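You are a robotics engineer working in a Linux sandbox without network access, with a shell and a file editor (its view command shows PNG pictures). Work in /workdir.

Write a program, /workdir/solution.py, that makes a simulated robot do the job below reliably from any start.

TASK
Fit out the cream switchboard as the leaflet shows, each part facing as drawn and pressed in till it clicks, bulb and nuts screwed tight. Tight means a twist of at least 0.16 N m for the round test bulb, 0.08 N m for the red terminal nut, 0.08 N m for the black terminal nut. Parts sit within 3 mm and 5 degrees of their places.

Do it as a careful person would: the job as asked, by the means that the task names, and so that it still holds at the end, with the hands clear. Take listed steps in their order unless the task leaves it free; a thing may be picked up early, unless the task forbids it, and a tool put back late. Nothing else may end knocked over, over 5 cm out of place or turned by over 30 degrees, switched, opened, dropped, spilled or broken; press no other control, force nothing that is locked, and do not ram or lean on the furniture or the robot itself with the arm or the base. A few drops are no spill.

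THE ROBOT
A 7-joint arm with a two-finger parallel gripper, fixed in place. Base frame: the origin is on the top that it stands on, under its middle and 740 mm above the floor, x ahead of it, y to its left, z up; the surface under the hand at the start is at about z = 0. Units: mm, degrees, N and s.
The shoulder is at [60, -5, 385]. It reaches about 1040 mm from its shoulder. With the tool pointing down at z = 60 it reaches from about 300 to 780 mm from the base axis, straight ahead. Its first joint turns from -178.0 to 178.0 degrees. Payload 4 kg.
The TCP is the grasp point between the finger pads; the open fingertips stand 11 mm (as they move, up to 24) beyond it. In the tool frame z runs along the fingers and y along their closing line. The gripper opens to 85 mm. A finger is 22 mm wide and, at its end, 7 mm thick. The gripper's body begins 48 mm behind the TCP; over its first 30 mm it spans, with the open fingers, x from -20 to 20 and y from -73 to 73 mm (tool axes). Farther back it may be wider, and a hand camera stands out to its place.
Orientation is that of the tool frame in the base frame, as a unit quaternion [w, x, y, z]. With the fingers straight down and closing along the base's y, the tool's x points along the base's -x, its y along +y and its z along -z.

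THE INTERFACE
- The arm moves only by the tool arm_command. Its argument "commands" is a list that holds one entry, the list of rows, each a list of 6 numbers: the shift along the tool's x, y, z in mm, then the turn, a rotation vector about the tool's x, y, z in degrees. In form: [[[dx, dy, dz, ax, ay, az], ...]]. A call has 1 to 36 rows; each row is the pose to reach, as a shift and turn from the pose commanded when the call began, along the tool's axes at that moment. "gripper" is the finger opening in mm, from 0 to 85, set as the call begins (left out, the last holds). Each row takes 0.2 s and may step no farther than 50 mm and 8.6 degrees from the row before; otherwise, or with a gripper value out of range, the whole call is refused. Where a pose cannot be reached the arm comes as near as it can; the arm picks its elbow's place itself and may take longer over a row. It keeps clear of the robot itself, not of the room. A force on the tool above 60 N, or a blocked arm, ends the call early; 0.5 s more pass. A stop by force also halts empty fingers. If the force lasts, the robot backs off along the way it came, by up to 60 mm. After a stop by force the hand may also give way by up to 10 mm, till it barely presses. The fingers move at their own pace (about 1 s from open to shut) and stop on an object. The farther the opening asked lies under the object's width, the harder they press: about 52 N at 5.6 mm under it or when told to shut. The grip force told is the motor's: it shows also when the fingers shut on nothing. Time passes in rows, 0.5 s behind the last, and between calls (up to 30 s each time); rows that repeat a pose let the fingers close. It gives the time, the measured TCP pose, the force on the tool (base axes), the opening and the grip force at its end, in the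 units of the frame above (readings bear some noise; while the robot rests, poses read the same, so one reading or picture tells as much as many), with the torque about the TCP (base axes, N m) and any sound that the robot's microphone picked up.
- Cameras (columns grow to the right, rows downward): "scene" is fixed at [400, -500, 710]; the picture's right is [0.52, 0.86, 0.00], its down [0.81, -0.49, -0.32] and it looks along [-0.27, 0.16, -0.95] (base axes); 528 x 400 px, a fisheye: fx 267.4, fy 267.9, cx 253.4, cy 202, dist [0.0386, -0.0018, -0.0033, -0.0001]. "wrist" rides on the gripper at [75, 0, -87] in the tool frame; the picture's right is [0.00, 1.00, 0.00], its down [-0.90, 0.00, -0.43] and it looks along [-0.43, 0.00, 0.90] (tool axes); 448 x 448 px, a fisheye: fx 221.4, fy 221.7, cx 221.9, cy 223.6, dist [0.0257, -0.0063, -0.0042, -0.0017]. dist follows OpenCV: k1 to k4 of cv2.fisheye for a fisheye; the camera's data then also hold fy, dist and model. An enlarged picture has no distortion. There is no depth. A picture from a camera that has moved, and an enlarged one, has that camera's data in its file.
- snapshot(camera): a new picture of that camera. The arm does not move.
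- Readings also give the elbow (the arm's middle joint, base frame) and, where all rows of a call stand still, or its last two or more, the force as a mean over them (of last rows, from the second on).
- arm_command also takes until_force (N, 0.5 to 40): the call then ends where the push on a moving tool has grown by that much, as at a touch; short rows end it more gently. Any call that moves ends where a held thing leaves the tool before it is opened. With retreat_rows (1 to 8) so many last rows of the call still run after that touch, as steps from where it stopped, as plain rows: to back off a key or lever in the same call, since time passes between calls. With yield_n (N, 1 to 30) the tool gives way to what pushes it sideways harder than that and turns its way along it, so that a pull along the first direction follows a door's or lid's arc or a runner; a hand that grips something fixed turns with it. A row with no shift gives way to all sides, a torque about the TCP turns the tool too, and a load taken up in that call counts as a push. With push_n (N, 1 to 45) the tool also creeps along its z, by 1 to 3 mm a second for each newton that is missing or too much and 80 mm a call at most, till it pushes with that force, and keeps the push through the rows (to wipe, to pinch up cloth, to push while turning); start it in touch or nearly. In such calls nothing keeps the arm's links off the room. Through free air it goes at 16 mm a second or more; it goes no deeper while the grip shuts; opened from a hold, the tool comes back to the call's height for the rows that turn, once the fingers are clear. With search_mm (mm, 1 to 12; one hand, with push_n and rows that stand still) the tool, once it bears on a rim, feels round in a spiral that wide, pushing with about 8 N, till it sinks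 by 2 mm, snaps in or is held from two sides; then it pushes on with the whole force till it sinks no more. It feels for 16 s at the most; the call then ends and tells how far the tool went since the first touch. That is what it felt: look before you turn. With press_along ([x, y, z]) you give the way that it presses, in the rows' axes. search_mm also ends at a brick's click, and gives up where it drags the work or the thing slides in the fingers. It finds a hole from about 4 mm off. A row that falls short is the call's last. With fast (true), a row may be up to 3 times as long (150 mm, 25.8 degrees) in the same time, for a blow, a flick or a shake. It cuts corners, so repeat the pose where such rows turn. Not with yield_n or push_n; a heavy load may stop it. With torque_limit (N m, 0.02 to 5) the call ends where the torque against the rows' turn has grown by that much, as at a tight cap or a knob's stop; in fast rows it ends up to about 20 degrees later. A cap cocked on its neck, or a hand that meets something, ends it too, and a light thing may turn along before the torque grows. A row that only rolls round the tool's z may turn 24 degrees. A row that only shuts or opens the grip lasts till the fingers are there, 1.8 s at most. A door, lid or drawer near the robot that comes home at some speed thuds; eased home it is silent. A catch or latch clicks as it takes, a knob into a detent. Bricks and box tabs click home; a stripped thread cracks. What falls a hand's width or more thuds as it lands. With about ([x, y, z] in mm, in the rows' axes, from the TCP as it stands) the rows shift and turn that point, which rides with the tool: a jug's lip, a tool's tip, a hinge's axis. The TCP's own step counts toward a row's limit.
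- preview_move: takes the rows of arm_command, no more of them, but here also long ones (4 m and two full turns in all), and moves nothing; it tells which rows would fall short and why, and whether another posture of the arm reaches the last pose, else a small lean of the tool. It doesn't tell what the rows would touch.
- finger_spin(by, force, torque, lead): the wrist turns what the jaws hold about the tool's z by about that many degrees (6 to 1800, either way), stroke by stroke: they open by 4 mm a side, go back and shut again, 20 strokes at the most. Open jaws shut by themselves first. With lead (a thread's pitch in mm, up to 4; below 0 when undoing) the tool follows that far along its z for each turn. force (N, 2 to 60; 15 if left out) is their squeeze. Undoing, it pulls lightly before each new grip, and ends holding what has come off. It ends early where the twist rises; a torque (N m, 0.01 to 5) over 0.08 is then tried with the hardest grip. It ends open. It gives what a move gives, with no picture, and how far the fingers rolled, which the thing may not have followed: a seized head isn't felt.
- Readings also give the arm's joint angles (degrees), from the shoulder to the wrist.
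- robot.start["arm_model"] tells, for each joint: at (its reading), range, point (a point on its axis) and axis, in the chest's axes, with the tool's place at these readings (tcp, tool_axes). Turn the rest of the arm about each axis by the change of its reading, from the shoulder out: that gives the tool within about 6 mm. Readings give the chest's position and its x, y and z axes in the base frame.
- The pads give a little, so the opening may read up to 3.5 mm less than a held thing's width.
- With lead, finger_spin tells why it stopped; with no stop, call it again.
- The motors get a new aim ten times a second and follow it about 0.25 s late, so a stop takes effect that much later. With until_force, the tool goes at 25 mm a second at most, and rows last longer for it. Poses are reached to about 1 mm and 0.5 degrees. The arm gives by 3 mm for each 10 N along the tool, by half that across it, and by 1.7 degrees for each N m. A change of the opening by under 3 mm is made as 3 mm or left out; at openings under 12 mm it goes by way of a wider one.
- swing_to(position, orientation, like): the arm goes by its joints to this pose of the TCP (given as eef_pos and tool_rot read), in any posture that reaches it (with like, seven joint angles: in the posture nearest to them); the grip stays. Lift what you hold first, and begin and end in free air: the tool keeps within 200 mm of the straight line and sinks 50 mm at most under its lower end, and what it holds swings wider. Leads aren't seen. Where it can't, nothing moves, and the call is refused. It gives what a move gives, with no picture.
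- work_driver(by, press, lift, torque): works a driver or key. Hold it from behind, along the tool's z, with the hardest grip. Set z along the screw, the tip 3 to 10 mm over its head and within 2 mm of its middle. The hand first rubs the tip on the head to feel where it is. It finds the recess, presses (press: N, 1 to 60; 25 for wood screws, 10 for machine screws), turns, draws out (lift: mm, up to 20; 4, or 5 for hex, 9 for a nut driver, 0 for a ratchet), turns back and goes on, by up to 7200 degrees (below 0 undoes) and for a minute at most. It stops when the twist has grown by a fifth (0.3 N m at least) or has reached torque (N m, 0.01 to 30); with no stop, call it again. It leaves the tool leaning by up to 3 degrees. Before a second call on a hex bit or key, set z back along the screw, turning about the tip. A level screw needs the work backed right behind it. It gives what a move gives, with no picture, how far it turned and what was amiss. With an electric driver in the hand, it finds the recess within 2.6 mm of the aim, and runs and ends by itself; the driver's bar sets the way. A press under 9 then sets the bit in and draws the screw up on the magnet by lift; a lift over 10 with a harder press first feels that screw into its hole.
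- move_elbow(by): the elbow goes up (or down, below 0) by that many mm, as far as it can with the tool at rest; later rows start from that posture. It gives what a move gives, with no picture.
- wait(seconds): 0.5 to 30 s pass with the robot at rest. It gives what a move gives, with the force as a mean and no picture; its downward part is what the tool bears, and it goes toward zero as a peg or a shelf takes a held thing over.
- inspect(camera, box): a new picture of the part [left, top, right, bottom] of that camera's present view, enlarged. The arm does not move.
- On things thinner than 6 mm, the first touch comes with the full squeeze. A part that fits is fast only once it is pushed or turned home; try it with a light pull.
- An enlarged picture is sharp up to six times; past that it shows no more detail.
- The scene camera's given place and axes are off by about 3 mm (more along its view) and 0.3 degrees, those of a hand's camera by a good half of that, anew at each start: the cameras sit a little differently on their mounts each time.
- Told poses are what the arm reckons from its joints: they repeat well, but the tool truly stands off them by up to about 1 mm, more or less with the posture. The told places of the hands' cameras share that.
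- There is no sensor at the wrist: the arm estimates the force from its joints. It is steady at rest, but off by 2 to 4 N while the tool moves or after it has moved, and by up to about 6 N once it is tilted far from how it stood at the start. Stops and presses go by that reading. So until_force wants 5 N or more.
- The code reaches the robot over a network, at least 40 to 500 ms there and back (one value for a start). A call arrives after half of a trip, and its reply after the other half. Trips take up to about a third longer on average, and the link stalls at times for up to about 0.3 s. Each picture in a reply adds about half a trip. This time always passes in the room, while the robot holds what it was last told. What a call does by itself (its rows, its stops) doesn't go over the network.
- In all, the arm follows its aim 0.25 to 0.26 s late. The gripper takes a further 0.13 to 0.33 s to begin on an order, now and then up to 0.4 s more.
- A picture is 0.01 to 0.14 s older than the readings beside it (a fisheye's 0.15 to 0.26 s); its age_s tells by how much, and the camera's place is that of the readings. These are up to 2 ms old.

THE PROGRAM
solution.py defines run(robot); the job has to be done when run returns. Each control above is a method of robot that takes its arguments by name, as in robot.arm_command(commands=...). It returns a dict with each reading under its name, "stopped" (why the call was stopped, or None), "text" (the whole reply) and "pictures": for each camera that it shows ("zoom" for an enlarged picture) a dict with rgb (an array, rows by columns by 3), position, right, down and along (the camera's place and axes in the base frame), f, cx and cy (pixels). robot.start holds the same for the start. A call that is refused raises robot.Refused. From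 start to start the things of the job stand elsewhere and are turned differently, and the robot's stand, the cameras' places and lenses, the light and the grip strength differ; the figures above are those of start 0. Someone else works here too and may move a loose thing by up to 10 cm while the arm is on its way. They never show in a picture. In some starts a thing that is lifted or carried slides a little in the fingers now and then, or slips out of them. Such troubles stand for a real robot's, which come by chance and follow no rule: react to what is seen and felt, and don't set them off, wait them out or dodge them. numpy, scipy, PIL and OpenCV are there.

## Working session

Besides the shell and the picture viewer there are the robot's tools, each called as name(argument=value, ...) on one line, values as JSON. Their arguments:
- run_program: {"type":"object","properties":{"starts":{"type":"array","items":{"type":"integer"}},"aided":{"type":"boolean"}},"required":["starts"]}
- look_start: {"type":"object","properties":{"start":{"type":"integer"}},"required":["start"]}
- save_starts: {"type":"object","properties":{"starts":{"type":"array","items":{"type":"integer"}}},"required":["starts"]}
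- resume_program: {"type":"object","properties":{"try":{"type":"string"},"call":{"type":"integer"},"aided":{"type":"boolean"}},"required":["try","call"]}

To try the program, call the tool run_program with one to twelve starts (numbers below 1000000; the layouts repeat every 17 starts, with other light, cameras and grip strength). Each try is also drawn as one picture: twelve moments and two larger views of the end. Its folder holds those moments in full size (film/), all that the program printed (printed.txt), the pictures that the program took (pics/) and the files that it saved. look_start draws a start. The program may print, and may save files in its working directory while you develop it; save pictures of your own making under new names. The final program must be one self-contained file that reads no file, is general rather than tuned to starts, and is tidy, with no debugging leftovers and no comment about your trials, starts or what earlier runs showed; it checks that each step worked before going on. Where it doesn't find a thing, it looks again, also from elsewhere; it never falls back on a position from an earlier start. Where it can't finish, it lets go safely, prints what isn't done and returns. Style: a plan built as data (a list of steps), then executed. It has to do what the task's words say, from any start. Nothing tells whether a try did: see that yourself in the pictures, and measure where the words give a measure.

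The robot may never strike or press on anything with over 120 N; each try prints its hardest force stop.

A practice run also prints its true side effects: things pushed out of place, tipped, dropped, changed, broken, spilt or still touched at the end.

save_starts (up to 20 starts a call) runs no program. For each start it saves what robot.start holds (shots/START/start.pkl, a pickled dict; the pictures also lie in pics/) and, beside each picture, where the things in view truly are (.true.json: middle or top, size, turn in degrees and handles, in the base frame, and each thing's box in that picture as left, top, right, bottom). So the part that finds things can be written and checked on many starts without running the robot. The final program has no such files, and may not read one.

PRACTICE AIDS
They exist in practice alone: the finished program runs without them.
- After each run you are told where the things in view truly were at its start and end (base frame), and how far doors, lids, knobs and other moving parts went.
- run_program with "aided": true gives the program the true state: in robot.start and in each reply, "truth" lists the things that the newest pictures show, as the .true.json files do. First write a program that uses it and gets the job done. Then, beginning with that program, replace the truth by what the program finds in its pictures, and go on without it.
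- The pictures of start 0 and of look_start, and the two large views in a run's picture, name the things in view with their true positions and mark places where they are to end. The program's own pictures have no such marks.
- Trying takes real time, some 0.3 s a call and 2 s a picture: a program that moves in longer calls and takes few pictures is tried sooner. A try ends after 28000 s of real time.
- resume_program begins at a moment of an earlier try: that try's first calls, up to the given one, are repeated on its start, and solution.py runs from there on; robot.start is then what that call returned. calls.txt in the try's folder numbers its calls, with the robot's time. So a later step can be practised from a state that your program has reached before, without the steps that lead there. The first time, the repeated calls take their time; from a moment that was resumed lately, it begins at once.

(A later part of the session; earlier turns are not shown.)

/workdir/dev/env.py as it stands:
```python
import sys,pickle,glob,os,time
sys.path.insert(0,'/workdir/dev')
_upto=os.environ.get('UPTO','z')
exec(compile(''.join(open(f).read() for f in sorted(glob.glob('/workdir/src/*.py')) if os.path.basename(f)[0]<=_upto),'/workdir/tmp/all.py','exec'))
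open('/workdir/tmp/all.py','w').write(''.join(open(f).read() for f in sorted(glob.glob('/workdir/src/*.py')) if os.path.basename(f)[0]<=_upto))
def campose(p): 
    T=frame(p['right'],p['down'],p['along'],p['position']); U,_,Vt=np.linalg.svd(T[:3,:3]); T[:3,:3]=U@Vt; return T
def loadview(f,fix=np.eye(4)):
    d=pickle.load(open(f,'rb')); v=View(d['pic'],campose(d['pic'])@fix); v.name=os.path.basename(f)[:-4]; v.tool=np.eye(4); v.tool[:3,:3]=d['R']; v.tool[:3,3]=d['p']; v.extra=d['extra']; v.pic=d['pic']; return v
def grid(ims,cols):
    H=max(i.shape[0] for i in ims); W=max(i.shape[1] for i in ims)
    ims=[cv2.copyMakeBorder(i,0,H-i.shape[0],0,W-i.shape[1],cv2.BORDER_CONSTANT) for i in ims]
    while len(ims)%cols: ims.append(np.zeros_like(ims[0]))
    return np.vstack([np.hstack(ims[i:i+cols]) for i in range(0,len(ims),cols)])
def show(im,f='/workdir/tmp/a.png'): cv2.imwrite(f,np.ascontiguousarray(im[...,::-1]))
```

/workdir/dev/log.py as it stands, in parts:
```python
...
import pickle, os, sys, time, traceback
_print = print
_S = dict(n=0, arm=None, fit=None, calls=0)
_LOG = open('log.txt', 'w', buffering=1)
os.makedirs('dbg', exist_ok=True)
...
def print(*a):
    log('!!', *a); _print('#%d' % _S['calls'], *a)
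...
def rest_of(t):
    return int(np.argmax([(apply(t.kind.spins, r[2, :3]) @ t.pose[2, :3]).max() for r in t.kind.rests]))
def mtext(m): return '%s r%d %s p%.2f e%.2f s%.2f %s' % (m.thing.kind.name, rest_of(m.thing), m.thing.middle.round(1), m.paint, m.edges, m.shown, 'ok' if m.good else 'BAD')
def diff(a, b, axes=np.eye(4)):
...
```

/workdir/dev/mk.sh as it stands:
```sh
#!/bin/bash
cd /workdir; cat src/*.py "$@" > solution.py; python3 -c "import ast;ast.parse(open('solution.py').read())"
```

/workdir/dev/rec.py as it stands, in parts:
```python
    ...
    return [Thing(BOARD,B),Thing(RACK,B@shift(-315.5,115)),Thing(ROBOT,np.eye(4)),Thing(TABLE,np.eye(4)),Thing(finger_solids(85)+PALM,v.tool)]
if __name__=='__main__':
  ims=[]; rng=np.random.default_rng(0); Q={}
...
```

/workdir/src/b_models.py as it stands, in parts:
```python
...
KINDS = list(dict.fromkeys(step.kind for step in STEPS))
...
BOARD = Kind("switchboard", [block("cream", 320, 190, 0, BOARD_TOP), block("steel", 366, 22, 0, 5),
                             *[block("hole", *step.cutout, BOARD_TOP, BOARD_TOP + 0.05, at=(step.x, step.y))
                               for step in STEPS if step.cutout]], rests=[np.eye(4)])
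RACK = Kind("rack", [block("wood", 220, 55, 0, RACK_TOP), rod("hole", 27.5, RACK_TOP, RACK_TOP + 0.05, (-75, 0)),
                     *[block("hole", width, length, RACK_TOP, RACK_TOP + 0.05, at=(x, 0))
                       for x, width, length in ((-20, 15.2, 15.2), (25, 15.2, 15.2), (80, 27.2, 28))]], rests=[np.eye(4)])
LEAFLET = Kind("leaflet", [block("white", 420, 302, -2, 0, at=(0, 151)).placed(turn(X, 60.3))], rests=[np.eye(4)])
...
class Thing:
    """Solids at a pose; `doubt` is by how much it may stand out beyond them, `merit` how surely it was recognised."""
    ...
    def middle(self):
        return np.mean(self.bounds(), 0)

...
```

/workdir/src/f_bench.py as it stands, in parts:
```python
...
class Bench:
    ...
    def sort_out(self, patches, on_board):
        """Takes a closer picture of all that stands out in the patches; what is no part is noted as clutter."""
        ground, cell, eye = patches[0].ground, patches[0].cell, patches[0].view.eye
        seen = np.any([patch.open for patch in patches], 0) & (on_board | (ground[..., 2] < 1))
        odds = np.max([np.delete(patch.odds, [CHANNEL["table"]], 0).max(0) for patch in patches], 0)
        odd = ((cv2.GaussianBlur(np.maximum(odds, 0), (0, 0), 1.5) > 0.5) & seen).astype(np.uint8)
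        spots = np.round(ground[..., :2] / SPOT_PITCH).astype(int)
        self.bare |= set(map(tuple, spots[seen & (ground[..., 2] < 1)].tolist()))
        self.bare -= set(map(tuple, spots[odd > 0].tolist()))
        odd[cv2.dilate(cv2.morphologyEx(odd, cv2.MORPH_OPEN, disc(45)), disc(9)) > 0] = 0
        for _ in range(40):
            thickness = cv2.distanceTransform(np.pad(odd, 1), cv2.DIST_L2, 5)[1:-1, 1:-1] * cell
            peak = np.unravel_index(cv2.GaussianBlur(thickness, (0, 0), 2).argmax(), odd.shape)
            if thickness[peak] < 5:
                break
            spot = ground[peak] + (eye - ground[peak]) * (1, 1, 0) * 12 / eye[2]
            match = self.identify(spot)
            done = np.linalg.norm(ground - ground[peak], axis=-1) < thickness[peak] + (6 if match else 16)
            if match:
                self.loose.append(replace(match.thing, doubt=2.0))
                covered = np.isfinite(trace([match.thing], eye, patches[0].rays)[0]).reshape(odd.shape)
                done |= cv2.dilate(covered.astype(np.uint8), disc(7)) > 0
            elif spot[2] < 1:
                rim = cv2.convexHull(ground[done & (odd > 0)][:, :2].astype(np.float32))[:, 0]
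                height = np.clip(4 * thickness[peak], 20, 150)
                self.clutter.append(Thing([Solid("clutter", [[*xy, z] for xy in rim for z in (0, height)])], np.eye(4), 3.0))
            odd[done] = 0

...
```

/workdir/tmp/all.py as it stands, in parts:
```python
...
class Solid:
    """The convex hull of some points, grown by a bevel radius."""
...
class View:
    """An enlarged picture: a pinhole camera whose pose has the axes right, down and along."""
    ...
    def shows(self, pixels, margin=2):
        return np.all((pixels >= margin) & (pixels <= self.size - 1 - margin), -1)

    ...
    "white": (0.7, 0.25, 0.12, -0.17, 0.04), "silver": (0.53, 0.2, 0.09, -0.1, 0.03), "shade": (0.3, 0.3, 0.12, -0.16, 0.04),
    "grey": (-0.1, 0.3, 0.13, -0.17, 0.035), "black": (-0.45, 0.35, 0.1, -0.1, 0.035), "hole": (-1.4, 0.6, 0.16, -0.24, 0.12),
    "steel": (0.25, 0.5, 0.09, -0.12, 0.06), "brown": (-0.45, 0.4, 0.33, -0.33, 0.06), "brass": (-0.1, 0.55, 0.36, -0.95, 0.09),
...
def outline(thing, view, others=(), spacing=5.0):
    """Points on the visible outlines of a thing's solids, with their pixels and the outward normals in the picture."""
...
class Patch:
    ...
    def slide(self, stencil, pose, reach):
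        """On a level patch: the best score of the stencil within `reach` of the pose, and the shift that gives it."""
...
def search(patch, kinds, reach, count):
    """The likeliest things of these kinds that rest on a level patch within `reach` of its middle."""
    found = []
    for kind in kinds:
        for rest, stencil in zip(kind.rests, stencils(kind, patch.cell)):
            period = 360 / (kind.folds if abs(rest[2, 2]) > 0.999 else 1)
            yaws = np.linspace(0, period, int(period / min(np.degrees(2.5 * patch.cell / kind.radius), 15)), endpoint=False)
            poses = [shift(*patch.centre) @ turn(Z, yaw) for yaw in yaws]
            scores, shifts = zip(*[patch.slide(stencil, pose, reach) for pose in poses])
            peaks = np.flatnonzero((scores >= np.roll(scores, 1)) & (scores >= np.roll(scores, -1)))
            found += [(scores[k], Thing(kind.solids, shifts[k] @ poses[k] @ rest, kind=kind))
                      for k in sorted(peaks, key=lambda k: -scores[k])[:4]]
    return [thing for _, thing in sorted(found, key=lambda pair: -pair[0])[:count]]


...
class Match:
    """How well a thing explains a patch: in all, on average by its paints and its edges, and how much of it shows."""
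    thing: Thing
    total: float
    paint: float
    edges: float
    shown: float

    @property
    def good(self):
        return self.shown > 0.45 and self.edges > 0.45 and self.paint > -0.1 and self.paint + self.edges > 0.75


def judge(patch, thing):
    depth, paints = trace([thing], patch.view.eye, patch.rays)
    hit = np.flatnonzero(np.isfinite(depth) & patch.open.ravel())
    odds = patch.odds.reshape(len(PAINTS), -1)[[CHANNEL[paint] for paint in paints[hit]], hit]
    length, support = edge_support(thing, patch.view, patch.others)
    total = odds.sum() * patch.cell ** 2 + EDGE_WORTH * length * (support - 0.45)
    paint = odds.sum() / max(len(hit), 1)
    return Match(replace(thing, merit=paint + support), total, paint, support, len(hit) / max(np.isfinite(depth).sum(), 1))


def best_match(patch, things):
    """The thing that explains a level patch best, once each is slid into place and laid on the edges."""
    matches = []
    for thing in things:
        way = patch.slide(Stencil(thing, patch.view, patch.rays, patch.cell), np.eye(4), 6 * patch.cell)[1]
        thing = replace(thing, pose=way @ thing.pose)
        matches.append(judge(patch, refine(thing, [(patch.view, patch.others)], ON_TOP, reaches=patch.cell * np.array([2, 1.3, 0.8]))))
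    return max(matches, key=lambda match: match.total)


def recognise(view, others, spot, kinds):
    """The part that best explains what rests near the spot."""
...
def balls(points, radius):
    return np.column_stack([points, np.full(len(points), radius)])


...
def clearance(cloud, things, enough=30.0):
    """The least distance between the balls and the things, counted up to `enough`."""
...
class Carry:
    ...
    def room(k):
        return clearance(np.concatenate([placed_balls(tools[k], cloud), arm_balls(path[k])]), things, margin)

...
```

run_program(starts=[0,1], aided=true)

```text
start 0: the program ran to its end; ended at 151 s after 113 calls; force stops 0; side effects: none; picture: runs/021_start0/film.png
truly, at the start (base frame, mm): red terminal middle [421.0, 619.0, 10.0], turned -23.0 degrees; black terminal middle [517.0, 466.0, 10.0], turned 70.0 degrees; bulb holder middle [127.0, 333.0, 22.0], turned -67.0 degrees; white socket middle [418.0, -5.0, 15.0], turned -150.0 degrees; black socket middle [316.0, -193.0, 15.0], turned -28.0 degrees; fan regulator middle [391.0, -324.0, 19.0], turned -37.0 degrees; main switch middle [433.0, 176.0, 16.0], turned 74.0 degrees; fuse base middle [276.0, 591.0, 14.0], turned -38.0 degrees; pilot lamp middle [440.0, 248.0, 12.0], turned 22.0 degrees; piano switch middle [348.0, -103.0, 12.0], turned -119.0 degrees; piano switch middle [252.0, -111.0, 12.0], turned 29.0 degrees; piano switch middle [170.0, -121.0, 16.0], turned -123.0 degrees; piano switch middle [154.0, -218.0, 12.0], turned 95.0 degrees; fuse carrier middle [201.0, 428.0, 10.0], turned -33.0 degrees; regulator knob middle [414.0, -117.0, 9.0], turned 40.0 degrees; red terminal nut middle [518.0, -183.0, 10.0], turned 167.0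 degrees
truly, at the end (base frame, mm): red terminal middle [421.0, 619.0, 10.0], turned -23.0 degrees; black terminal middle [517.0, 466.0, 10.0], turned 70.0 degrees; bulb holder middle [127.0, 333.0, 22.0], turned -67.0 degrees; white socket middle [418.0, -5.0, 15.0], turned -150.0 degrees; black socket middle [316.0, -193.0, 15.0], turned -28.0 degrees; fan regulator middle [391.0, -324.0, 19.0], turned -37.0 degrees; main switch middle [433.0, 176.0, 16.0], turned 74.0 degrees; fuse base middle [276.0, 591.0, 14.0], turned -38.0 degrees; pilot lamp middle [440.0, 248.0, 12.0], turned 22.0 degrees; piano switch middle [348.0, -103.0, 12.0], turned -119.0 degrees; piano switch middle [252.0, -111.0, 12.0], turned 29.0 degrees; piano switch middle [170.0, -121.0, 16.0], turned -123.0 degrees; piano switch middle [154.0, -218.0, 12.0], turned 95.0 degrees; fuse carrier middle [201.0, 428.0, 10.0], turned -33.0 degrees; regulator knob middle [414.0, -117.0, 9.0], turned 40.0 degrees; red terminal nut middle [518.0, -183.0, 10.0], turned 167.0 degrees
#112 census: missing [] extra ['main switch', 'regulator knob', 'regulator knob']
#113 The switchboard is fitted out.

start 1: the program ran to its end; ended at 154 s after 112 calls; force stops 0; side effects: none; picture: runs/021_start1/film.png
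truly, at the start (base frame, mm): black terminal middle [541.0, -38.0, 10.0], turned 17.0 degrees; bulb holder middle [668.0, 242.0, 22.0], turned 58.0 degrees; white socket middle [-30.0, -231.0, 15.0], turned 152.0 degrees; black socket middle [93.0, -309.0, 15.0], turned 8.0 degrees; fan regulator middle [185.0, -243.0, 19.0], turned 133.0 degrees; main switch middle [318.0, 241.0, 16.0], turned -27.0 degrees; fuse base middle [595.0, 202.0, 14.0], turned 144.0 degrees; pilot lamp middle [474.0, 307.0, 12.0], turned 166.0 degrees; piano switch middle [275.0, -230.0, 12.0], turned 61.0 degrees; piano switch middle [202.0, -350.0, 12.0], turned -91.0 degrees; piano switch middle [286.0, -476.0, 12.0], turned -142.0 degrees; piano switch middle [315.0, -385.0, 12.0], turned -58.0 degrees; fuse carrier middle [638.0, 351.0, 10.0], turned -37.0 degrees; regulator knob middle [302.0, -307.0, 9.0], turned 63.0 degrees; red terminal nut middle [393.0, -181.0, 10.0], turned -63.0 degrees; black terminal nut middle [525.0, -110.0, 10.0], turned -19.0 degrees
truly, at the end (base frame, mm): red terminal middle [817.0, 123.0, 10.0], turned -98.0 degrees; black terminal middle [541.0, -38.0, 10.0], turned 17.0 degrees; bulb holder middle [668.0, 242.0, 22.0], turned 58.0 degrees; white socket middle [-30.0, -231.0, 15.0], turned 152.0 degrees; black socket middle [93.0, -309.0, 15.0], turned 8.0 degrees; fan regulator middle [185.0, -243.0, 19.0], turned 133.0 degrees; main switch middle [318.0, 241.0, 16.0], turned -27.0 degrees; fuse base middle [595.0, 202.0, 14.0], turned 144.0 degrees; pilot lamp middle [474.0, 307.0, 12.0], turned 166.0 degrees; piano switch middle [275.0, -230.0, 12.0], turned 61.0 degrees; piano switch middle [202.0, -350.0, 12.0], turned -91.0 degrees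; piano switch middle [286.0, -476.0, 12.0], turned -142.0 degrees; piano switch middle [315.0, -385.0, 12.0], turned -58.0 degrees; fuse carrier middle [638.0, 351.0, 10.0], turned -37.0 degrees; regulator knob middle [302.0, -307.0, 9.0], turned 63.0 degrees; red terminal nut middle [393.0, -181.0, 10.0], turned -63.0 degrees
#111 census: missing ['red nut'] extra ['regulator knob', 'regulator knob', 'main switch']
#112 The switchboard is fitted out.
```

```bash
cd /workdir && export OMP_NUM_THREADS=1 OPENBLAS_NUM_THREADS=1 && cat > dev/dbg.py <<'E'
from env import *
_ALL = {k.name: k for k in KINDS + [BOARD, RACK, LEAFLET]}
def unpack(p):
    k = _ALL[p[0]] if isinstance(p[0], str) else None
    return Thing(k.solids if k else [Solid(*s) for s in p[0]], p[1], p[2], k, p[3])
def load(f):
    d=pickle.load(open(f,'rb')); d['view']=View(d,d['pose']); d['others']=[unpack(p) for p in d['others']]; d['things']=[unpack(p) for p in d['things']]; d['name']=f; return d
def dots(th,v,others=(),im=None,k=1,col=(0,255,0),sp=4):
    if im is None: im=cv2.resize(v.rgb.astype(np.uint8),None,fx=k,fy=k,interpolation=cv2.INTER_CUBIC)
    for p in outline(th,v,others,sp)[1]:
        q=np.round((p+.5)*k-.5).astype(int); cv2.circle(im,(int(q[0]),int(q[1])),0 if k<=.8 else 1,col,-1)
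    return im
def pic(d,k=1.0,things=None):
    v=d['view']; im=cv2.resize((255*(v.rgb/255)**.8).astype(np.uint8),None,fx=k,fy=k,interpolation=cv2.INTER_AREA if k<1 else cv2.INTER_CUBIC)
    th=d['things'] if things is None else things
    if th: dots(th[-1],v,d['others'],im,k)
    n=d['name'].split('/'); cv2.putText(im,n[-3][:3]+'/'+n[-3][9:]+' '+n[-1][:-4],(2,11),0,.38,(255,255,0),1)
    import re; cv2.putText(im,re.sub(r'\[.*?\]','',d['text'])[:48],(2,im.shape[0]-4),0,.38,(255,255,0),1)
    return im
def files(args):
    out=[]
    for a in args:
        r,pats=a.split(':'); 
        for p in pats.split(','):
            p=('%03d_*'%int(p)) if p.isdigit() else '*'+p+'*'
            out+=sorted(f for f in glob.glob('/workdir/runs/%s/dbg/%s'%(r.replace('/','_start'),p)) if 'state_' not in f)
    return out
if __name__=='__main__':
    cols,k=int(sys.argv[1]),float(sys.argv[2])
    show(grid([pic(load(f),k) for f in files(sys.argv[3:])],cols))
E
grep -v tile runs/021_start1/log.txt | cut -c1-170; cd dev; python3 dbg.py 8 .42 021/1:tile
```

```text
     5 #2   travel to [336. 128. 466.] [  27.    1.   -2.   95.    4.   87. -107.]
     6 #5 located switchboard [368.  -12.4  -0. ] -134.9 merit 1.79
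    10 #6   travel to [535. -92. 466.] [  -7.   25.    2.   64.    4.   93. -100.]
    11 #9 located leaflet [ 530.7 -186.7   -0. ] -129.0 merit 1.80
    18 #10   travel to [294. -10. 465.] [ -2. -15.   0. 109.  -0.  81.   0.]
    22 #13   travel to [338. -12. 258.] [ -2.  12.   1. 125.  -0.  48.   1.]
    30 #16   travel to [360. -79. 246.] [-22.  14.  -3. 125.  -7.  41. 113.]
    36 #20   travel to [429. -15. 467.] [-50.  25. -74.  82.  22.  94. 156.]
    40 #23   travel to [429. -15. 247.] [-40.  35. -56. 110.  33.  58. 146.]
    56 #27   travel to [364.  55. 246.] [  18.   14.    3.  125.    7.   41. -113.]
    57 #29 calibrated [ 3.6672e+02 -1.4700e+01 -4.0000e-02] -134.94 [ 0.08 -0.14 -2.82] [0.03 0.1  0.05]
    62 #31   travel to [583. 196. 467.] [  24.   29.   -0.   58.    7.   85. -101.]
    63 #34 located rack [ 6.709e+02  1.264e+02 -1.000e-01] -134.9 merit 1.64
    63 #34 survey [  -1. -157.   -0.]
    71 #37   travel to [  95. -231.  462.] [ -62.   -3.   11.  101.    6.   94. -112.]
    72 #43 dbg/005_rec white socket r0 [ -30.3 -231.1   15.3] p0.88 e0.87 s1.00 ok
    72 #44 dbg/006_rec black socket r0 [  93.7 -309.1   15.3] p0.76 e0.73 s1.00 ok
    72 #45 dbg/007_rec fan regulator r0 [ 184.8 -242.6   18.5] p0.83 e0.98 s1.00 ok
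    72 #45 survey [ 254. -411.   -0.]
    81 #47   travel to [ 303. -356.  466.] [ -50.   14.    3.   79.    5.   84. -103.]
    82 #53 dbg/012_rec fan regulator r0 [ 184.  -242.6   18.5] p0.77 e0.97 s1.00 ok
    82 #54 dbg/013_rec main switch r1 [ 254.8 -614.7   15.7] p0.66 e0.50 s1.00 ok
    82 #55 dbg/014_rec piano switch r2 [ 274.2 -229.8   11.5] p0.88 e0.86 s1.00 ok
    82 #56 dbg/015_rec piano switch r2 [ 285.9 -475.8   11.5] p0.90 e0.92 s1.00 ok
    82 #57 dbg/016_rec piano switch r2 [ 314.6 -384.8   11.5] p0.89 e0.85 s1.00 ok
    82 #58 dbg/017_rec piano switch r2 [ 201.9 -350.3   11.5] p0.88 e0.89 s1.00 ok
    82 #59 dbg/018_rec regulator knob r0 [ 301.5 -306.5    8.9] p0.89 e0.77 s1.00 ok
    82 #60 dbg/019_rec test bulb r2 [ 256.6 -604.5   19.9] p0.72 e0.41 s0.15 BAD
    82 #60 survey [ 522. -142.   -0.]
    99 #62   travel to [539. -76. 466.] [  -6.   24.   -1.   64.    5.   92. -101.]
   100 #68 dbg/024_rec black socket r0 [ 359.4 -140.4   15.3] p0.68 e0.44 s0.15 BAD
   100 #69 dbg/025_rec black terminal r2 [540.5 -38.1  10. ] p0.70 e0.69 s1.00 ok
   100 #70 dbg/026_rec black socket r0 [402.8 -98.6  15.3] p0.71 e0.36 s0.17 BAD
   100 #71 dbg/027_rec black socket r0 [ 360.5 -139.1   15.3] p0.64 e0.43 s0.15 BAD
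   100 #72 dbg/028_rec black socket r5 [ 408.6 -110.3   25. ] p0.55 e0.39 s0.37 BAD
   100 #73 dbg/029_rec black nut r0 [ 524.1 -110.3    9.9] p0.67 e0.89 s1.00 ok
   100 #73 survey [268. 112.  -0.]
   115 #75   travel to [273. 131. 474.] [  27.   -8.   -2.  101.   -2.   88. -106.]
   116 #81 dbg/034_rec main switch r0 [317.  240.2  15.7] p0.64 e0.84 s1.00 ok
   116 #81 survey [791. 127.  -0.]
   124 #84   travel to [662. 173. 469.] [ 20.  35.   2.  47.   6.  84. -99.]
   125 #90 dbg/039_rec bulb holder r0 [666.8 240.7  21.8] p0.71 e0.74 s1.00 ok
   125 #91 dbg/040_rec test bulb r2 [769.4  73.3  19.9] p0.79 e0.85 s1.00 ok
   125 #92 dbg/041_rec regulator knob r4 [1005.5  148.    12.5] p0.45 e0.38 s1.00 BAD
   125 #93 dbg/042_rec fuse base r0 [594.4 201.6  14.3] p0.88 e0.97 s1.00 ok
   125 #94 dbg/043_rec regulator knob r5 [943.6 142.   12.5] p0.86 e0.35 s1.00 BAD
   125 #95 dbg/044_rec regulator knob r2 [945.   75.1  12.5] p0.84 e0.36 s1.00 BAD
   125 #96 dbg/045_rec regulator knob r3 [972.4 155.6  12.5] p0.77 e0.58 s1.00 ok
   125 #97 dbg/046_rec regulator knob r2 [982.8  61.7  12.5] p0.73 e0.54 s1.00 ok
   125 #98 dbg/047_rec red terminal r2 [816.9 122.3  10. ] p0.83 e0.76 s1.00 ok
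   125 #99 dbg/048_rec regulator knob r4 [996.7 153.   12.5] p0.57 e0.43 s0.83 BAD
   125 #100 dbg/049_rec regulator knob r3 [1006.7   70.4   12.5] p0.50 e0.35 s0.89 BAD
   125 #100 survey [536. 381.  -0.]
   144 #102   travel to [448. 398. 467.] [  48.   30.   -2.   56.    8.   88. -101.]
   145 #108 dbg/054_rec night lamp r2 [540.2 254.   20. ] p0.85 e0.84 s1.00 ok
   145 #109 dbg/055_rec fuse base r0 [594.7 201.7  14.3] p0.89 e0.94 s1.00 ok
   145 #110 dbg/056_rec pilot lamp r2 [472.7 305.9  11.5] p0.86 e0.85 s1.00 ok
   145 #111 dbg/057_rec fuse carrier r2 [636.8 350.   10. ] p0.81 e0.83 s1.00 ok
   145 #111 explored [('black nut', 0, 1.56), ('black socket', 0, 1.49), ('black terminal', 2, 1.38), ('bulb holder', 0, 1.46), ('fan regulator', 0, 1.74), ('fuse base', 
   145 #111 !! census: missing ['red nut'] extra ['regulator knob', 'regulator knob', 'main switch']
   154 #112 !! The switchboard is fitted out.
   154 #112 end; cpu 53
```

View /workdir/tmp/a.png

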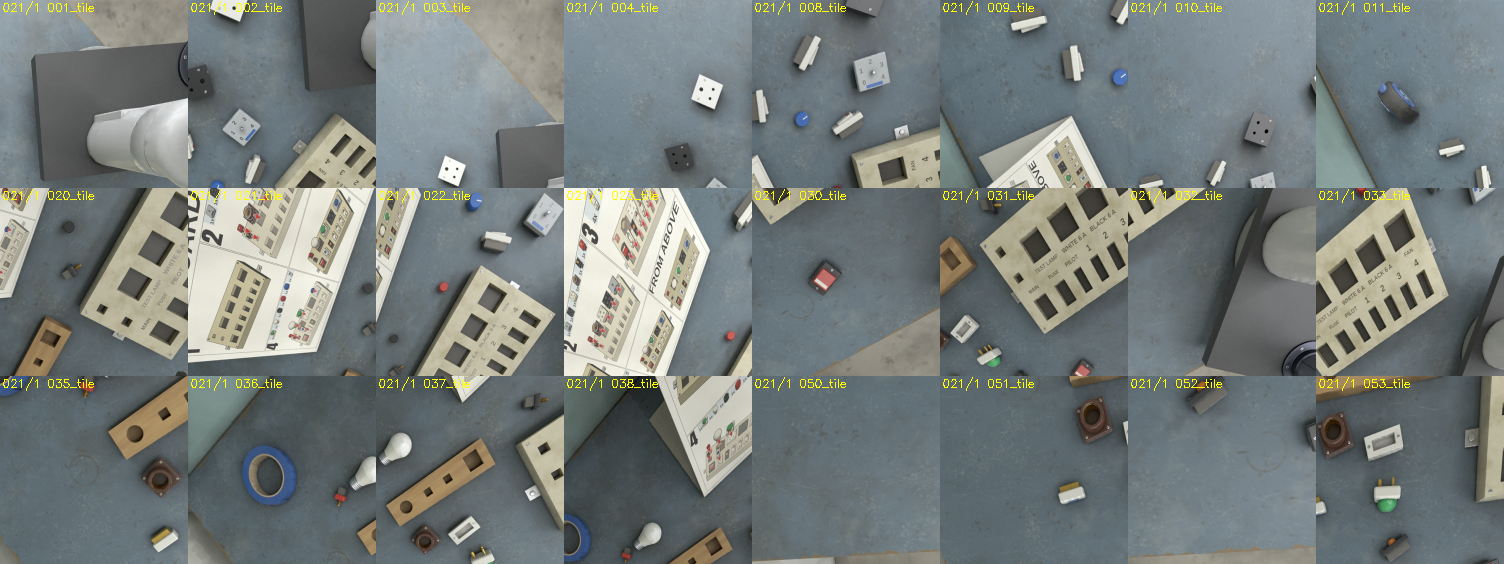

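```bash
cd /workdir/dev && export OMP_NUM_THREADS=1 OPENBLAS_NUM_THREADS=1 && grep -E "calibrated|located" ../runs/021_start0/log.txt; python3 dbg.py 4 .8 021/1:24,26,27,28,13,45,25,6
```

```text
     5 #5 located switchboard [269.4 149.6   0. ] -90.2 merit 1.77
     9 #9 located leaflet [504.6 182.5   0. ] -84.7 merit 1.47
    55 #29 calibrated [ 2.7012e+02  1.4939e+02 -8.0000e-02] -90.21 [0.45 0.02 0.97] [0.04 0.06 0.04]
    62 #34 located rack [ 3.846e+02  4.647e+02 -1.000e-01] -90.2 merit 1.79
```

View /workdir/tmp/a.png

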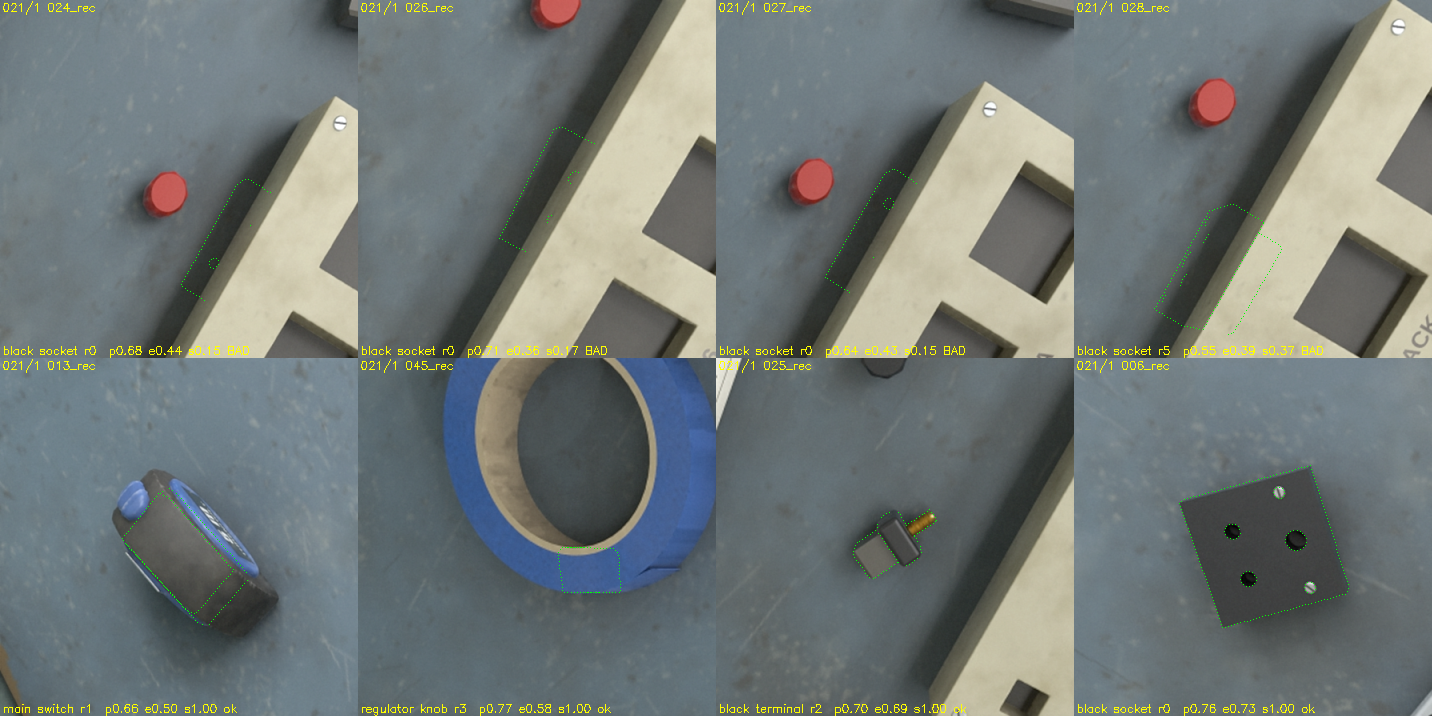

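```bash
cd /workdir && export OMP_NUM_THREADS=1 OPENBLAS_NUM_THREADS=1 && cat > dev/ed.py <<'E'
def sub(f,a,b):
    f='/workdir/src/'+[x for x in __import__('os').listdir('/workdir/src') if x.startswith(f)][0] if len(f)==1 else f
    s=open(f).read(); assert s.count(a)==1,(f,s.count(a),a); open(f,'w').write(s.replace(a,b))
def between(f,a,b,new):
    f='/workdir/src/'+[x for x in __import__('os').listdir('/workdir/src') if x.startswith(f)][0] if len(f)==1 else f
    s=open(f).read(); i=s.index(a); j=s.index(b,i) if b else len(s); open(f,'w').write(s[:i]+new+s[j:])
E
cd dev && python3 - <<'E'
from ed import *
sub('c','''            scores, shifts = zip(*[patch.slide(stencil, pose, reach) for pose in poses])''','''            scores, shifts = zip(*[patch.slide(stencil, pose, min(reach, 0.75 * kind.radius + 3)) for pose in poses])''')
sub('c','''    """How well a thing explains a patch: in all, on average by its paints and its edges, and how much of it shows."""
''','''    """How well a thing explains a patch, in all and on average by its paints and its edges.

    `shown` is the share of it that is in sight, `spill` the share of its surroundings that is not bare.
    """
''')
sub('c','''    shown: float

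''','''    shown: float
    spill: float

''')
sub('c','''    return Match(replace(thing, merit=paint + support), total, paint, support, len(hit) / max(np.isfinite(depth).sum(), 1))
''','''    distance = cv2.distanceTransform(np.isinf(depth).reshape(patch.open.shape).astype(np.uint8), cv2.DIST_L2, 3) * patch.cell
    ring = patch.open & (distance > 2.5) & (distance < 6 + patch.cell)
    spill = np.sum(patch.odds.max(0)[ring] > 0.7) / max(ring.sum(), 1)
    shown = len(hit) / max(np.isfinite(depth).sum(), 1)
    return Match(replace(thing, merit=paint + support - spill), total, paint, support, shown, spill)
''')
sub('c','''    return max(matches, key=lambda match: match.total)


def recognise''','''    return max(matches, key=lambda match: (match.shown > 0.45, match.total))


def recognise''')
sub('f','''            elif spot[2] < 1:
''','''            elif spot[2] < 1 and clearance(balls([spot + 20 * Z], 0), [*self.room[1:], self.board, self.rack]) >= 30:
''')
sub('log.py',"p%.2f e%.2f s%.2f %s' % (m.thing.kind.name, rest_of(m.thing), m.thing.middle.round(1), m.paint, m.edges, m.shown,","p%.2f e%.2f s%.2f x%.2f %s' % (m.thing.kind.name, rest_of(m.thing), m.thing.middle.round(1), m.paint, m.edges, m.shown, m.spill,")
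sub('log.py',"_print = print\n","_print = print\nnp.set_printoptions(suppress=True)\n")
E
cat > rerec.py <<'E'
from dbg import *
for f in files(sys.argv[1:]):
    d=load(f); m=recognise(d['view'],d['others'],d['extra'],KINDS)
    print(f.split('/')[-3][:3],f.split('/')[-1][:3],'%-15s'%m.thing.kind.name,m.thing.middle[:2].round(),'p%.2f e%.2f s%.2f x%.2f m%.2f'%(m.paint,m.edges,m.shown,m.spill,m.thing.merit),'' if m.good else 'BAD')
E
python3 rerec.py 021/1:rec > ../tmp/o1 & python3 rerec.py 021/0:rec > ../tmp/o2; wait; cat ../tmp/o1 ../tmp/o2
```

```text
021 005 white socket    [ -30. -231.] p0.88 e0.87 s1.00 x0.07 m1.69 
021 006 black socket    [  94. -309.] p0.76 e0.73 s1.00 x0.00 m1.49 
021 007 fan regulator   [ 185. -243.] p0.83 e0.98 s1.00 x0.00 m1.81 
021 012 fan regulator   [ 184. -243.] p0.77 e0.97 s1.00 x0.00 m1.74 
021 013 main switch     [ 255. -615.] p0.66 e0.50 s1.00 x0.57 m0.59 
021 014 piano switch    [ 274. -230.] p0.88 e0.86 s1.00 x0.00 m1.74 
021 015 piano switch    [ 286. -476.] p0.90 e0.92 s1.00 x0.00 m1.81 
021 016 piano switch    [ 315. -385.] p0.89 e0.85 s1.00 x0.02 m1.72 
021 017 piano switch    [ 202. -350.] p0.88 e0.89 s1.00 x0.00 m1.77 
021 018 regulator knob  [ 302. -307.] p0.89 e0.77 s1.00 x0.00 m1.66 
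021 019 main switch     [ 262. -579.] p0.15 e0.27 s0.52 x0.07 m0.35 BAD
021 024 pilot lamp      [ 371. -148.] p0.57 e0.40 s0.33 x0.06 m0.91 BAD
021 025 black terminal  [540. -38.] p0.70 e0.69 s1.00 x0.00 m1.38 
021 026 black socket    [403. -99.] p0.71 e0.36 s0.17 x0.02 m1.04 BAD
021 027 pilot lamp      [ 369. -150.] p0.51 e0.40 s0.32 x0.05 m0.86 BAD
021 028 pilot lamp      [ 414. -111.] p0.43 e0.50 s0.48 x0.09 m0.84 
021 029 black nut       [ 524. -110.] p0.67 e0.89 s1.00 x0.00 m1.56 
021 034 main switch     [317. 240.] p0.64 e0.84 s1.00 x0.02 m1.46 
021 039 bulb holder     [667. 241.] p0.71 e0.74 s1.00 x0.00 m1.45 
021 040 test bulb       [769.  73.] p0.79 e0.85 s1.00 x0.01 m1.63 
021 041 regulator knob  [1027.  102.] p0.33 e0.31 s1.00 x0.71 m-0.06 BAD
021 042 fuse base       [594. 202.] p0.88 e0.97 s1.00 x0.03 m1.83 
021 043 regulator knob  [932. 119.] p0.85 e0.35 s1.00 x0.72 m0.48 BAD
021 044 regulator knob  [950.  71.] p0.83 e0.38 s1.00 x0.56 m0.65 BAD
021 045 regulator knob  [981. 157.] p0.72 e0.55 s1.00 x0.61 m0.67 
021 046 regulator knob  [983.  62.] p0.73 e0.54 s1.00 x0.52 m0.75 
021 047 red terminal    [817. 122.] p0.83 e0.76 s1.00 x0.00 m1.59 
021 048 regulator knob  [1001.  152.] p0.54 e0.37 s0.94 x0.47 m0.44 BAD
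021 049 regulator knob  [1007.   70.] p0.50 e0.35 s0.89 x0.46 m0.39 BAD
021 054 night lamp      [540. 254.] p0.85 e0.84 s1.00 x0.03 m1.67 
021 055 fuse base       [595. 202.] p0.89 e0.94 s1.00 x0.01 m1.82 
021 056 pilot lamp      [473. 306.] p0.86 e0.85 s1.00 x0.02 m1.70 
021 057 fuse carrier    [637. 350.] p0.81 e0.83 s1.00 x0.00 m1.64 
021 005 piano switch    [ 253. -112.] p0.89 e0.78 s1.00 x0.00 m1.66 
021 006 piano switch    [ 155. -219.] p0.86 e0.91 s1.00 x0.00 m1.78 
021 007 black socket    [ 317. -195.] p0.65 e0.89 s1.00 x0.00 m1.53 
021 008 piano switch    [ 171. -122.] p0.89 e0.98 s1.00 x0.02 m1.85 
021 013 fan regulator   [ 391. -325.] p0.80 e0.96 s1.00 x0.00 m1.76 
021 014 black socket    [ 317. -193.] p0.17 e0.70 s1.00 x0.01 m0.86 
021 015 main switch     [ 616. -357.] p0.67 e0.47 s1.00 x0.57 m0.56 
021 016 white socket    [419.  -5.] p0.88 e0.99 s1.00 x0.01 m1.86 
021 017 piano switch    [ 349. -104.] p0.84 e0.82 s1.00 x0.00 m1.66 
021 018 regulator knob  [ 415. -118.] p0.89 e0.78 s1.00 x0.00 m1.66 
021 019 red nut         [ 518. -184.] p0.91 e0.65 s1.00 x0.00 m1.55 
021 020 black nut       [ 432. -191.] p0.62 e0.96 s1.00 x0.00 m1.59 
021 021 main switch     [ 593. -327.] p0.12 e0.30 s0.51 x0.08 m0.34 BAD
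021 026 white socket    [417.  -5.] p0.88 e0.96 s1.00 x0.00 m1.84 
021 027 main switch     [433. 175.] p0.80 e0.85 s1.00 x0.00 m1.64 
021 028 pilot lamp      [440. 248.] p0.78 e0.83 s1.00 x0.02 m1.59 
021 029 pilot lamp      [370. 116.] p0.49 e0.23 s0.53 x0.12 m0.60 BAD
021 034 bulb holder     [128. 332.] p0.72 e0.73 s1.00 x0.02 m1.43 
021 035 night lamp      [235. 341.] p0.80 e0.76 s1.00 x0.00 m1.57 
021 040 test bulb       [291. 445.] p0.84 e0.82 s1.00 x0.01 m1.65 
021 041 fuse base       [276. 591.] p0.89 e0.96 s1.00 x0.00 m1.86 
021 042 regulator knob  [655. 698.] p0.35 e0.35 s1.00 x0.66 m0.04 BAD
021 043 regulator knob  [568. 668.] p0.84 e0.34 s1.00 x0.67 m0.51 BAD
021 044 regulator knob  [615. 622.] p0.83 e0.37 s1.00 x0.57 m0.63 BAD
021 045 regulator knob  [581. 701.] p0.73 e0.58 s1.00 x0.61 m0.70 
021 046 regulator knob  [640. 629.] p0.75 e0.54 s1.00 x0.49 m0.80 
021 047 red terminal    [422. 619.] p0.84 e0.74 s1.00 x0.04 m1.54 
021 048 black terminal  [517. 465.] p0.71 e0.76 s1.00 x0.01 m1.47 
021 049 regulator knob  [605. 716.] p0.53 e0.40 s0.89 x0.45 m0.48 BAD
021 054 test bulb       [291. 444.] p0.86 e0.86 s1.00 x0.01 m1.71 
021 055 fuse base       [276. 590.] p0.89 e0.97 s1.00 x0.00 m1.86 
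021 056 fuse carrier    [201. 427.] p0.78 e0.95 s1.00 x0.00 m1.73 
```

```bash
cd /workdir/dev && export OMP_NUM_THREADS=1 OPENBLAS_NUM_THREADS=1 && python3 - <<'E'
from ed import *
sub('c','''    return [thing for _, thing in sorted(found, key=lambda pair: -pair[0])[:count]]
''','''    ranked = [thing for _, thing in sorted(found, key=lambda pair: -pair[0])]
    roomy = (thing for thing in ranked if clearance(balls(thing.corners, 0), patch.others) > -3 * patch.cell)
    return list(itertools.islice(roomy, count)) or ranked[:count]
''')
sub('c','''        return self.shown > 0.45 and self.edges > 0.45 and self.paint > -0.1 and self.paint + self.edges > 0.75
''','''        return self.shown > 0.45 and self.edges > 0.5 and self.spill < 0.3 and self.thing.merit > 0.8
''')
sub('c','key=lambda match: (match.shown > 0.45, match.total))','key=lambda match: (match.good, match.total))')
E
python3 rerec.py 021/1:24,26,27,28,25,19 ; python3 dbg.py 4 .8 021/0:7,14,29,20
```

```text
021 024 red nut         [ 393. -181.] p0.90 e0.85 s1.00 x0.03 m1.73 
021 026 black socket    [404. -97.] p0.72 e0.39 s0.17 x0.03 m1.08 BAD
021 027 black socket    [ 360. -139.] p0.64 e0.43 s0.15 x0.09 m0.98 BAD
021 028 black socket    [ 409. -110.] p0.55 e0.39 s0.37 x0.16 m0.78 BAD
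021 025 black terminal  [540. -38.] p0.70 e0.69 s1.00 x0.00 m1.38 
021 019 main switch     [ 261. -595.] p0.60 e0.27 s0.26 x0.13 m0.75 BAD
```

View /workdir/tmp/a.png

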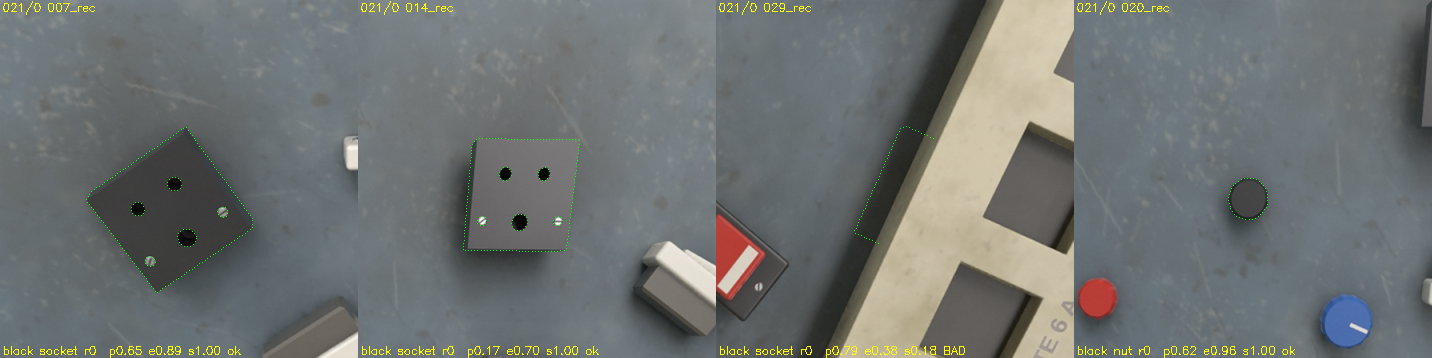

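```bash
cd /workdir/dev && python3 - <<'E'
from ed import *
sub('c','"black": (-0.45, 0.35,','"black": (-0.4, 0.42,')
E
./mk.sh dev/log.py
```

```text
(no output)
```

run_program(starts=[0,1], aided=true)

```text
start 0: the program ran to its end; ended at 43 s after 32 calls; force stops 0; side effects: none; picture: runs/022_start0/film.png
truly, at the start (base frame, mm): red terminal middle [421.0, 619.0, 10.0], turned -23.0 degrees; black terminal middle [517.0, 466.0, 10.0], turned 70.0 degrees; bulb holder middle [127.0, 333.0, 22.0], turned -67.0 degrees; white socket middle [418.0, -5.0, 15.0], turned -150.0 degrees; black socket middle [316.0, -193.0, 15.0], turned -28.0 degrees; fan regulator middle [391.0, -324.0, 19.0], turned -37.0 degrees; main switch middle [433.0, 176.0, 16.0], turned 74.0 degrees; fuse base middle [276.0, 591.0, 14.0], turned -38.0 degrees; pilot lamp middle [440.0, 248.0, 12.0], turned 22.0 degrees; piano switch middle [348.0, -103.0, 12.0], turned -119.0 degrees; piano switch middle [252.0, -111.0, 12.0], turned 29.0 degrees; piano switch middle [170.0, -121.0, 16.0], turned -123.0 degrees; piano switch middle [154.0, -218.0, 12.0], turned 95.0 degrees; fuse carrier middle [201.0, 428.0, 10.0], turned -33.0 degrees; regulator knob middle [414.0, -117.0, 9.0], turned 40.0 degrees; red terminal nut middle [518.0, -183.0, 10.0], turned 167.0 degrees
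truly, at the end (base frame, mm): red terminal middle [421.0, 619.0, 10.0], turned -23.0 degrees; black terminal middle [517.0, 466.0, 10.0], turned 70.0 degrees; bulb holder middle [127.0, 333.0, 22.0], turned -67.0 degrees; white socket middle [418.0, -5.0, 15.0], turned -150.0 degrees; black socket middle [316.0, -193.0, 15.0], turned -28.0 degrees; fan regulator middle [391.0, -324.0, 19.0], turned -37.0 degrees; main switch middle [433.0, 176.0, 16.0], turned 74.0 degrees; fuse base middle [276.0, 591.0, 14.0], turned -38.0 degrees; pilot lamp middle [440.0, 248.0, 12.0], turned 22.0 degrees; piano switch middle [348.0, -103.0, 12.0], turned -119.0 degrees; piano switch middle [252.0, -111.0, 12.0], turned 29.0 degrees; piano switch middle [170.0, -121.0, 16.0], turned -123.0 degrees; piano switch middle [154.0, -218.0, 12.0], turned 95.0 degrees; fuse carrier middle [201.0, 428.0, 10.0], turned -33.0 degrees; regulator knob middle [414.0, -117.0, 9.0], turned 40.0 degrees; red terminal nut middle [518.0, -183.0, 10.0], turned 167.0 degrees
#31 Stopped: the switchboard is not to be seen
#32 Not done: fan regulator, black socket, white socket, bulb holder, black terminal, red terminal, piano switch, piano switch, piano switch, piano switch, pilot lamp, fuse base, main switch, regulator knob, fuse carrier, night lamp, black nut, red nut, test bulb

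start 1: the program ran to its end; ended at 4434 s after 3011 calls; force stops 1, the hardest at 70 N; side effects: none; picture: runs/022_start1/film.png
truly, at the start (base frame, mm): black terminal middle [541.0, -38.0, 10.0], turned 17.0 degrees; bulb holder middle [668.0, 242.0, 22.0], turned 58.0 degrees; white socket middle [-30.0, -231.0, 15.0], turned 152.0 degrees; black socket middle [93.0, -309.0, 15.0], turned 8.0 degrees; fan regulator middle [185.0, -243.0, 19.0], turned 133.0 degrees; main switch middle [318.0, 241.0, 16.0], turned -27.0 degrees; fuse base middle [595.0, 202.0, 14.0], turned 144.0 degrees; pilot lamp middle [474.0, 307.0, 12.0], turned 166.0 degrees; piano switch middle [275.0, -230.0, 12.0], turned 61.0 degrees; piano switch middle [202.0, -350.0, 12.0], turned -91.0 degrees; piano switch middle [286.0, -476.0, 12.0], turned -142.0 degrees; piano switch middle [315.0, -385.0, 12.0], turned -58.0 degrees; fuse carrier middle [638.0, 351.0, 10.0], turned -37.0 degrees; regulator knob middle [302.0, -307.0, 9.0], turned 63.0 degrees; red terminal nut middle [393.0, -181.0, 10.0], turned -63.0 degrees; black terminal nut middle [525.0, -110.0, 10.0], turned -19.0 degrees
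truly, at the end (base frame, mm): red terminal middle [817.0, 123.0, 10.0], turned -98.0 degrees; black terminal middle [242.0, -367.0, 18.0], turned 121.0 degrees; bulb holder middle [447.0, 8.0, 53.0], turned 135.0 degrees; white socket middle [400.0, -38.0, 46.0], turned -135.0 degrees; black socket middle [355.0, -84.0, 46.0], turned -135.0 degrees; fan regulator middle [310.0, -129.0, 50.0], turned -135.0 degrees; main switch middle [416.0, 110.0, 47.0], turned -135.0 degrees; fuse base middle [380.0, 74.0, 45.0], turned -135.0 degrees; pilot lamp middle [349.0, 43.0, 48.0], turned -135.0 degrees; piano switch middle [293.0, -12.0, 47.0], turned -136.0 degrees; piano switch middle [267.0, -39.0, 47.0], turned -136.0 degrees; piano switch middle [240.0, -66.0, 47.0], turned -135.0 degrees; piano switch middle [320.0, 15.0, 47.0], turned -136.0 degrees; fuse carrier middle [380.0, 74.0, 63.0], turned 45.0 degrees; regulator knob middle [310.0, -129.0, 66.0], turned -134.0 degrees; red terminal nut middle [393.0, -181.0, 10.0], turned -63.0 degrees
: the hand has no room to take it; trying anew
#480 red terminal: the hand has no room to take it; trying anew
#495 red terminal: the hand has no room to take it; trying anew
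#511 red terminal: the hand has no room to take it; trying anew
#527 red terminal: the hand has no room to take it; trying anew
#617 piano switch: there is no free way for the arm; trying anew
#735 piano switch: a swing was stopped (the force on the tool passed its limit at 70 N (the readings are from after the stop); the commanded pose is now the measured one); trying anew
#739 there is no free way for the arm; trying anew
#743 a swing was stopped (the arm was blocked; the commanded pose is now the measured one); trying anew
#753 there is no free way for the arm; trying anew
#967 pilot lamp: there is no free way for the arm; trying anew
#1218 night lamp: it does not enter its seat; trying anew
#1249 night lamp: it does not enter its seat; trying anew
#1280 night lamp: it does not enter its seat; trying anew
#1310 night lamp: it does not enter its seat; trying anew
#1340 night lamp: it does not enter its seat; trying anew
#1370 night lamp: it does not enter its seat; trying anew
#1400 night lamp: it does not enter its seat; trying anew
#1430 night lamp: it does not enter its seat; trying anew
#1462 night lamp: it does not enter its seat; trying anew
#1494 night lamp: it does not enter its seat; trying anew
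#1524 night lamp: it does not enter its seat; trying anew
#1554 night lamp: it does not enter its seat; trying anew
#1587 black nut: it does not enter its seat; trying anew
#1600 black nut: it is not where it was seen; trying anew
#1649 black nut: it is not where it was seen; trying anew
#1697 black nut: it is not where it was seen; trying anew
#1745 black nut: it is not where it was seen; trying anew
#1863 black nut: it is not where it was seen; trying anew
#1980 black nut: it is not where it was seen; trying anew
#2090 black nut: it is not where it was seen; trying anew
#2208 black nut: it is not where it was seen; trying anew
#2317 black nut: it is not where it was seen; trying anew
#2428 black nut: it is not where it was seen; trying anew
#2539 black nut: it is not where it was seen; trying anew
#2651 black nut: it is not where it was seen; trying anew
#2761 black nut: it is not where it was seen; trying anew
#2806 test bulb: it is not where it was seen; trying anew
#3010 test bulb: it is nowhere to be seen
#3011 Not done: red terminal, night lamp, black nut, red nut, test bulb
```

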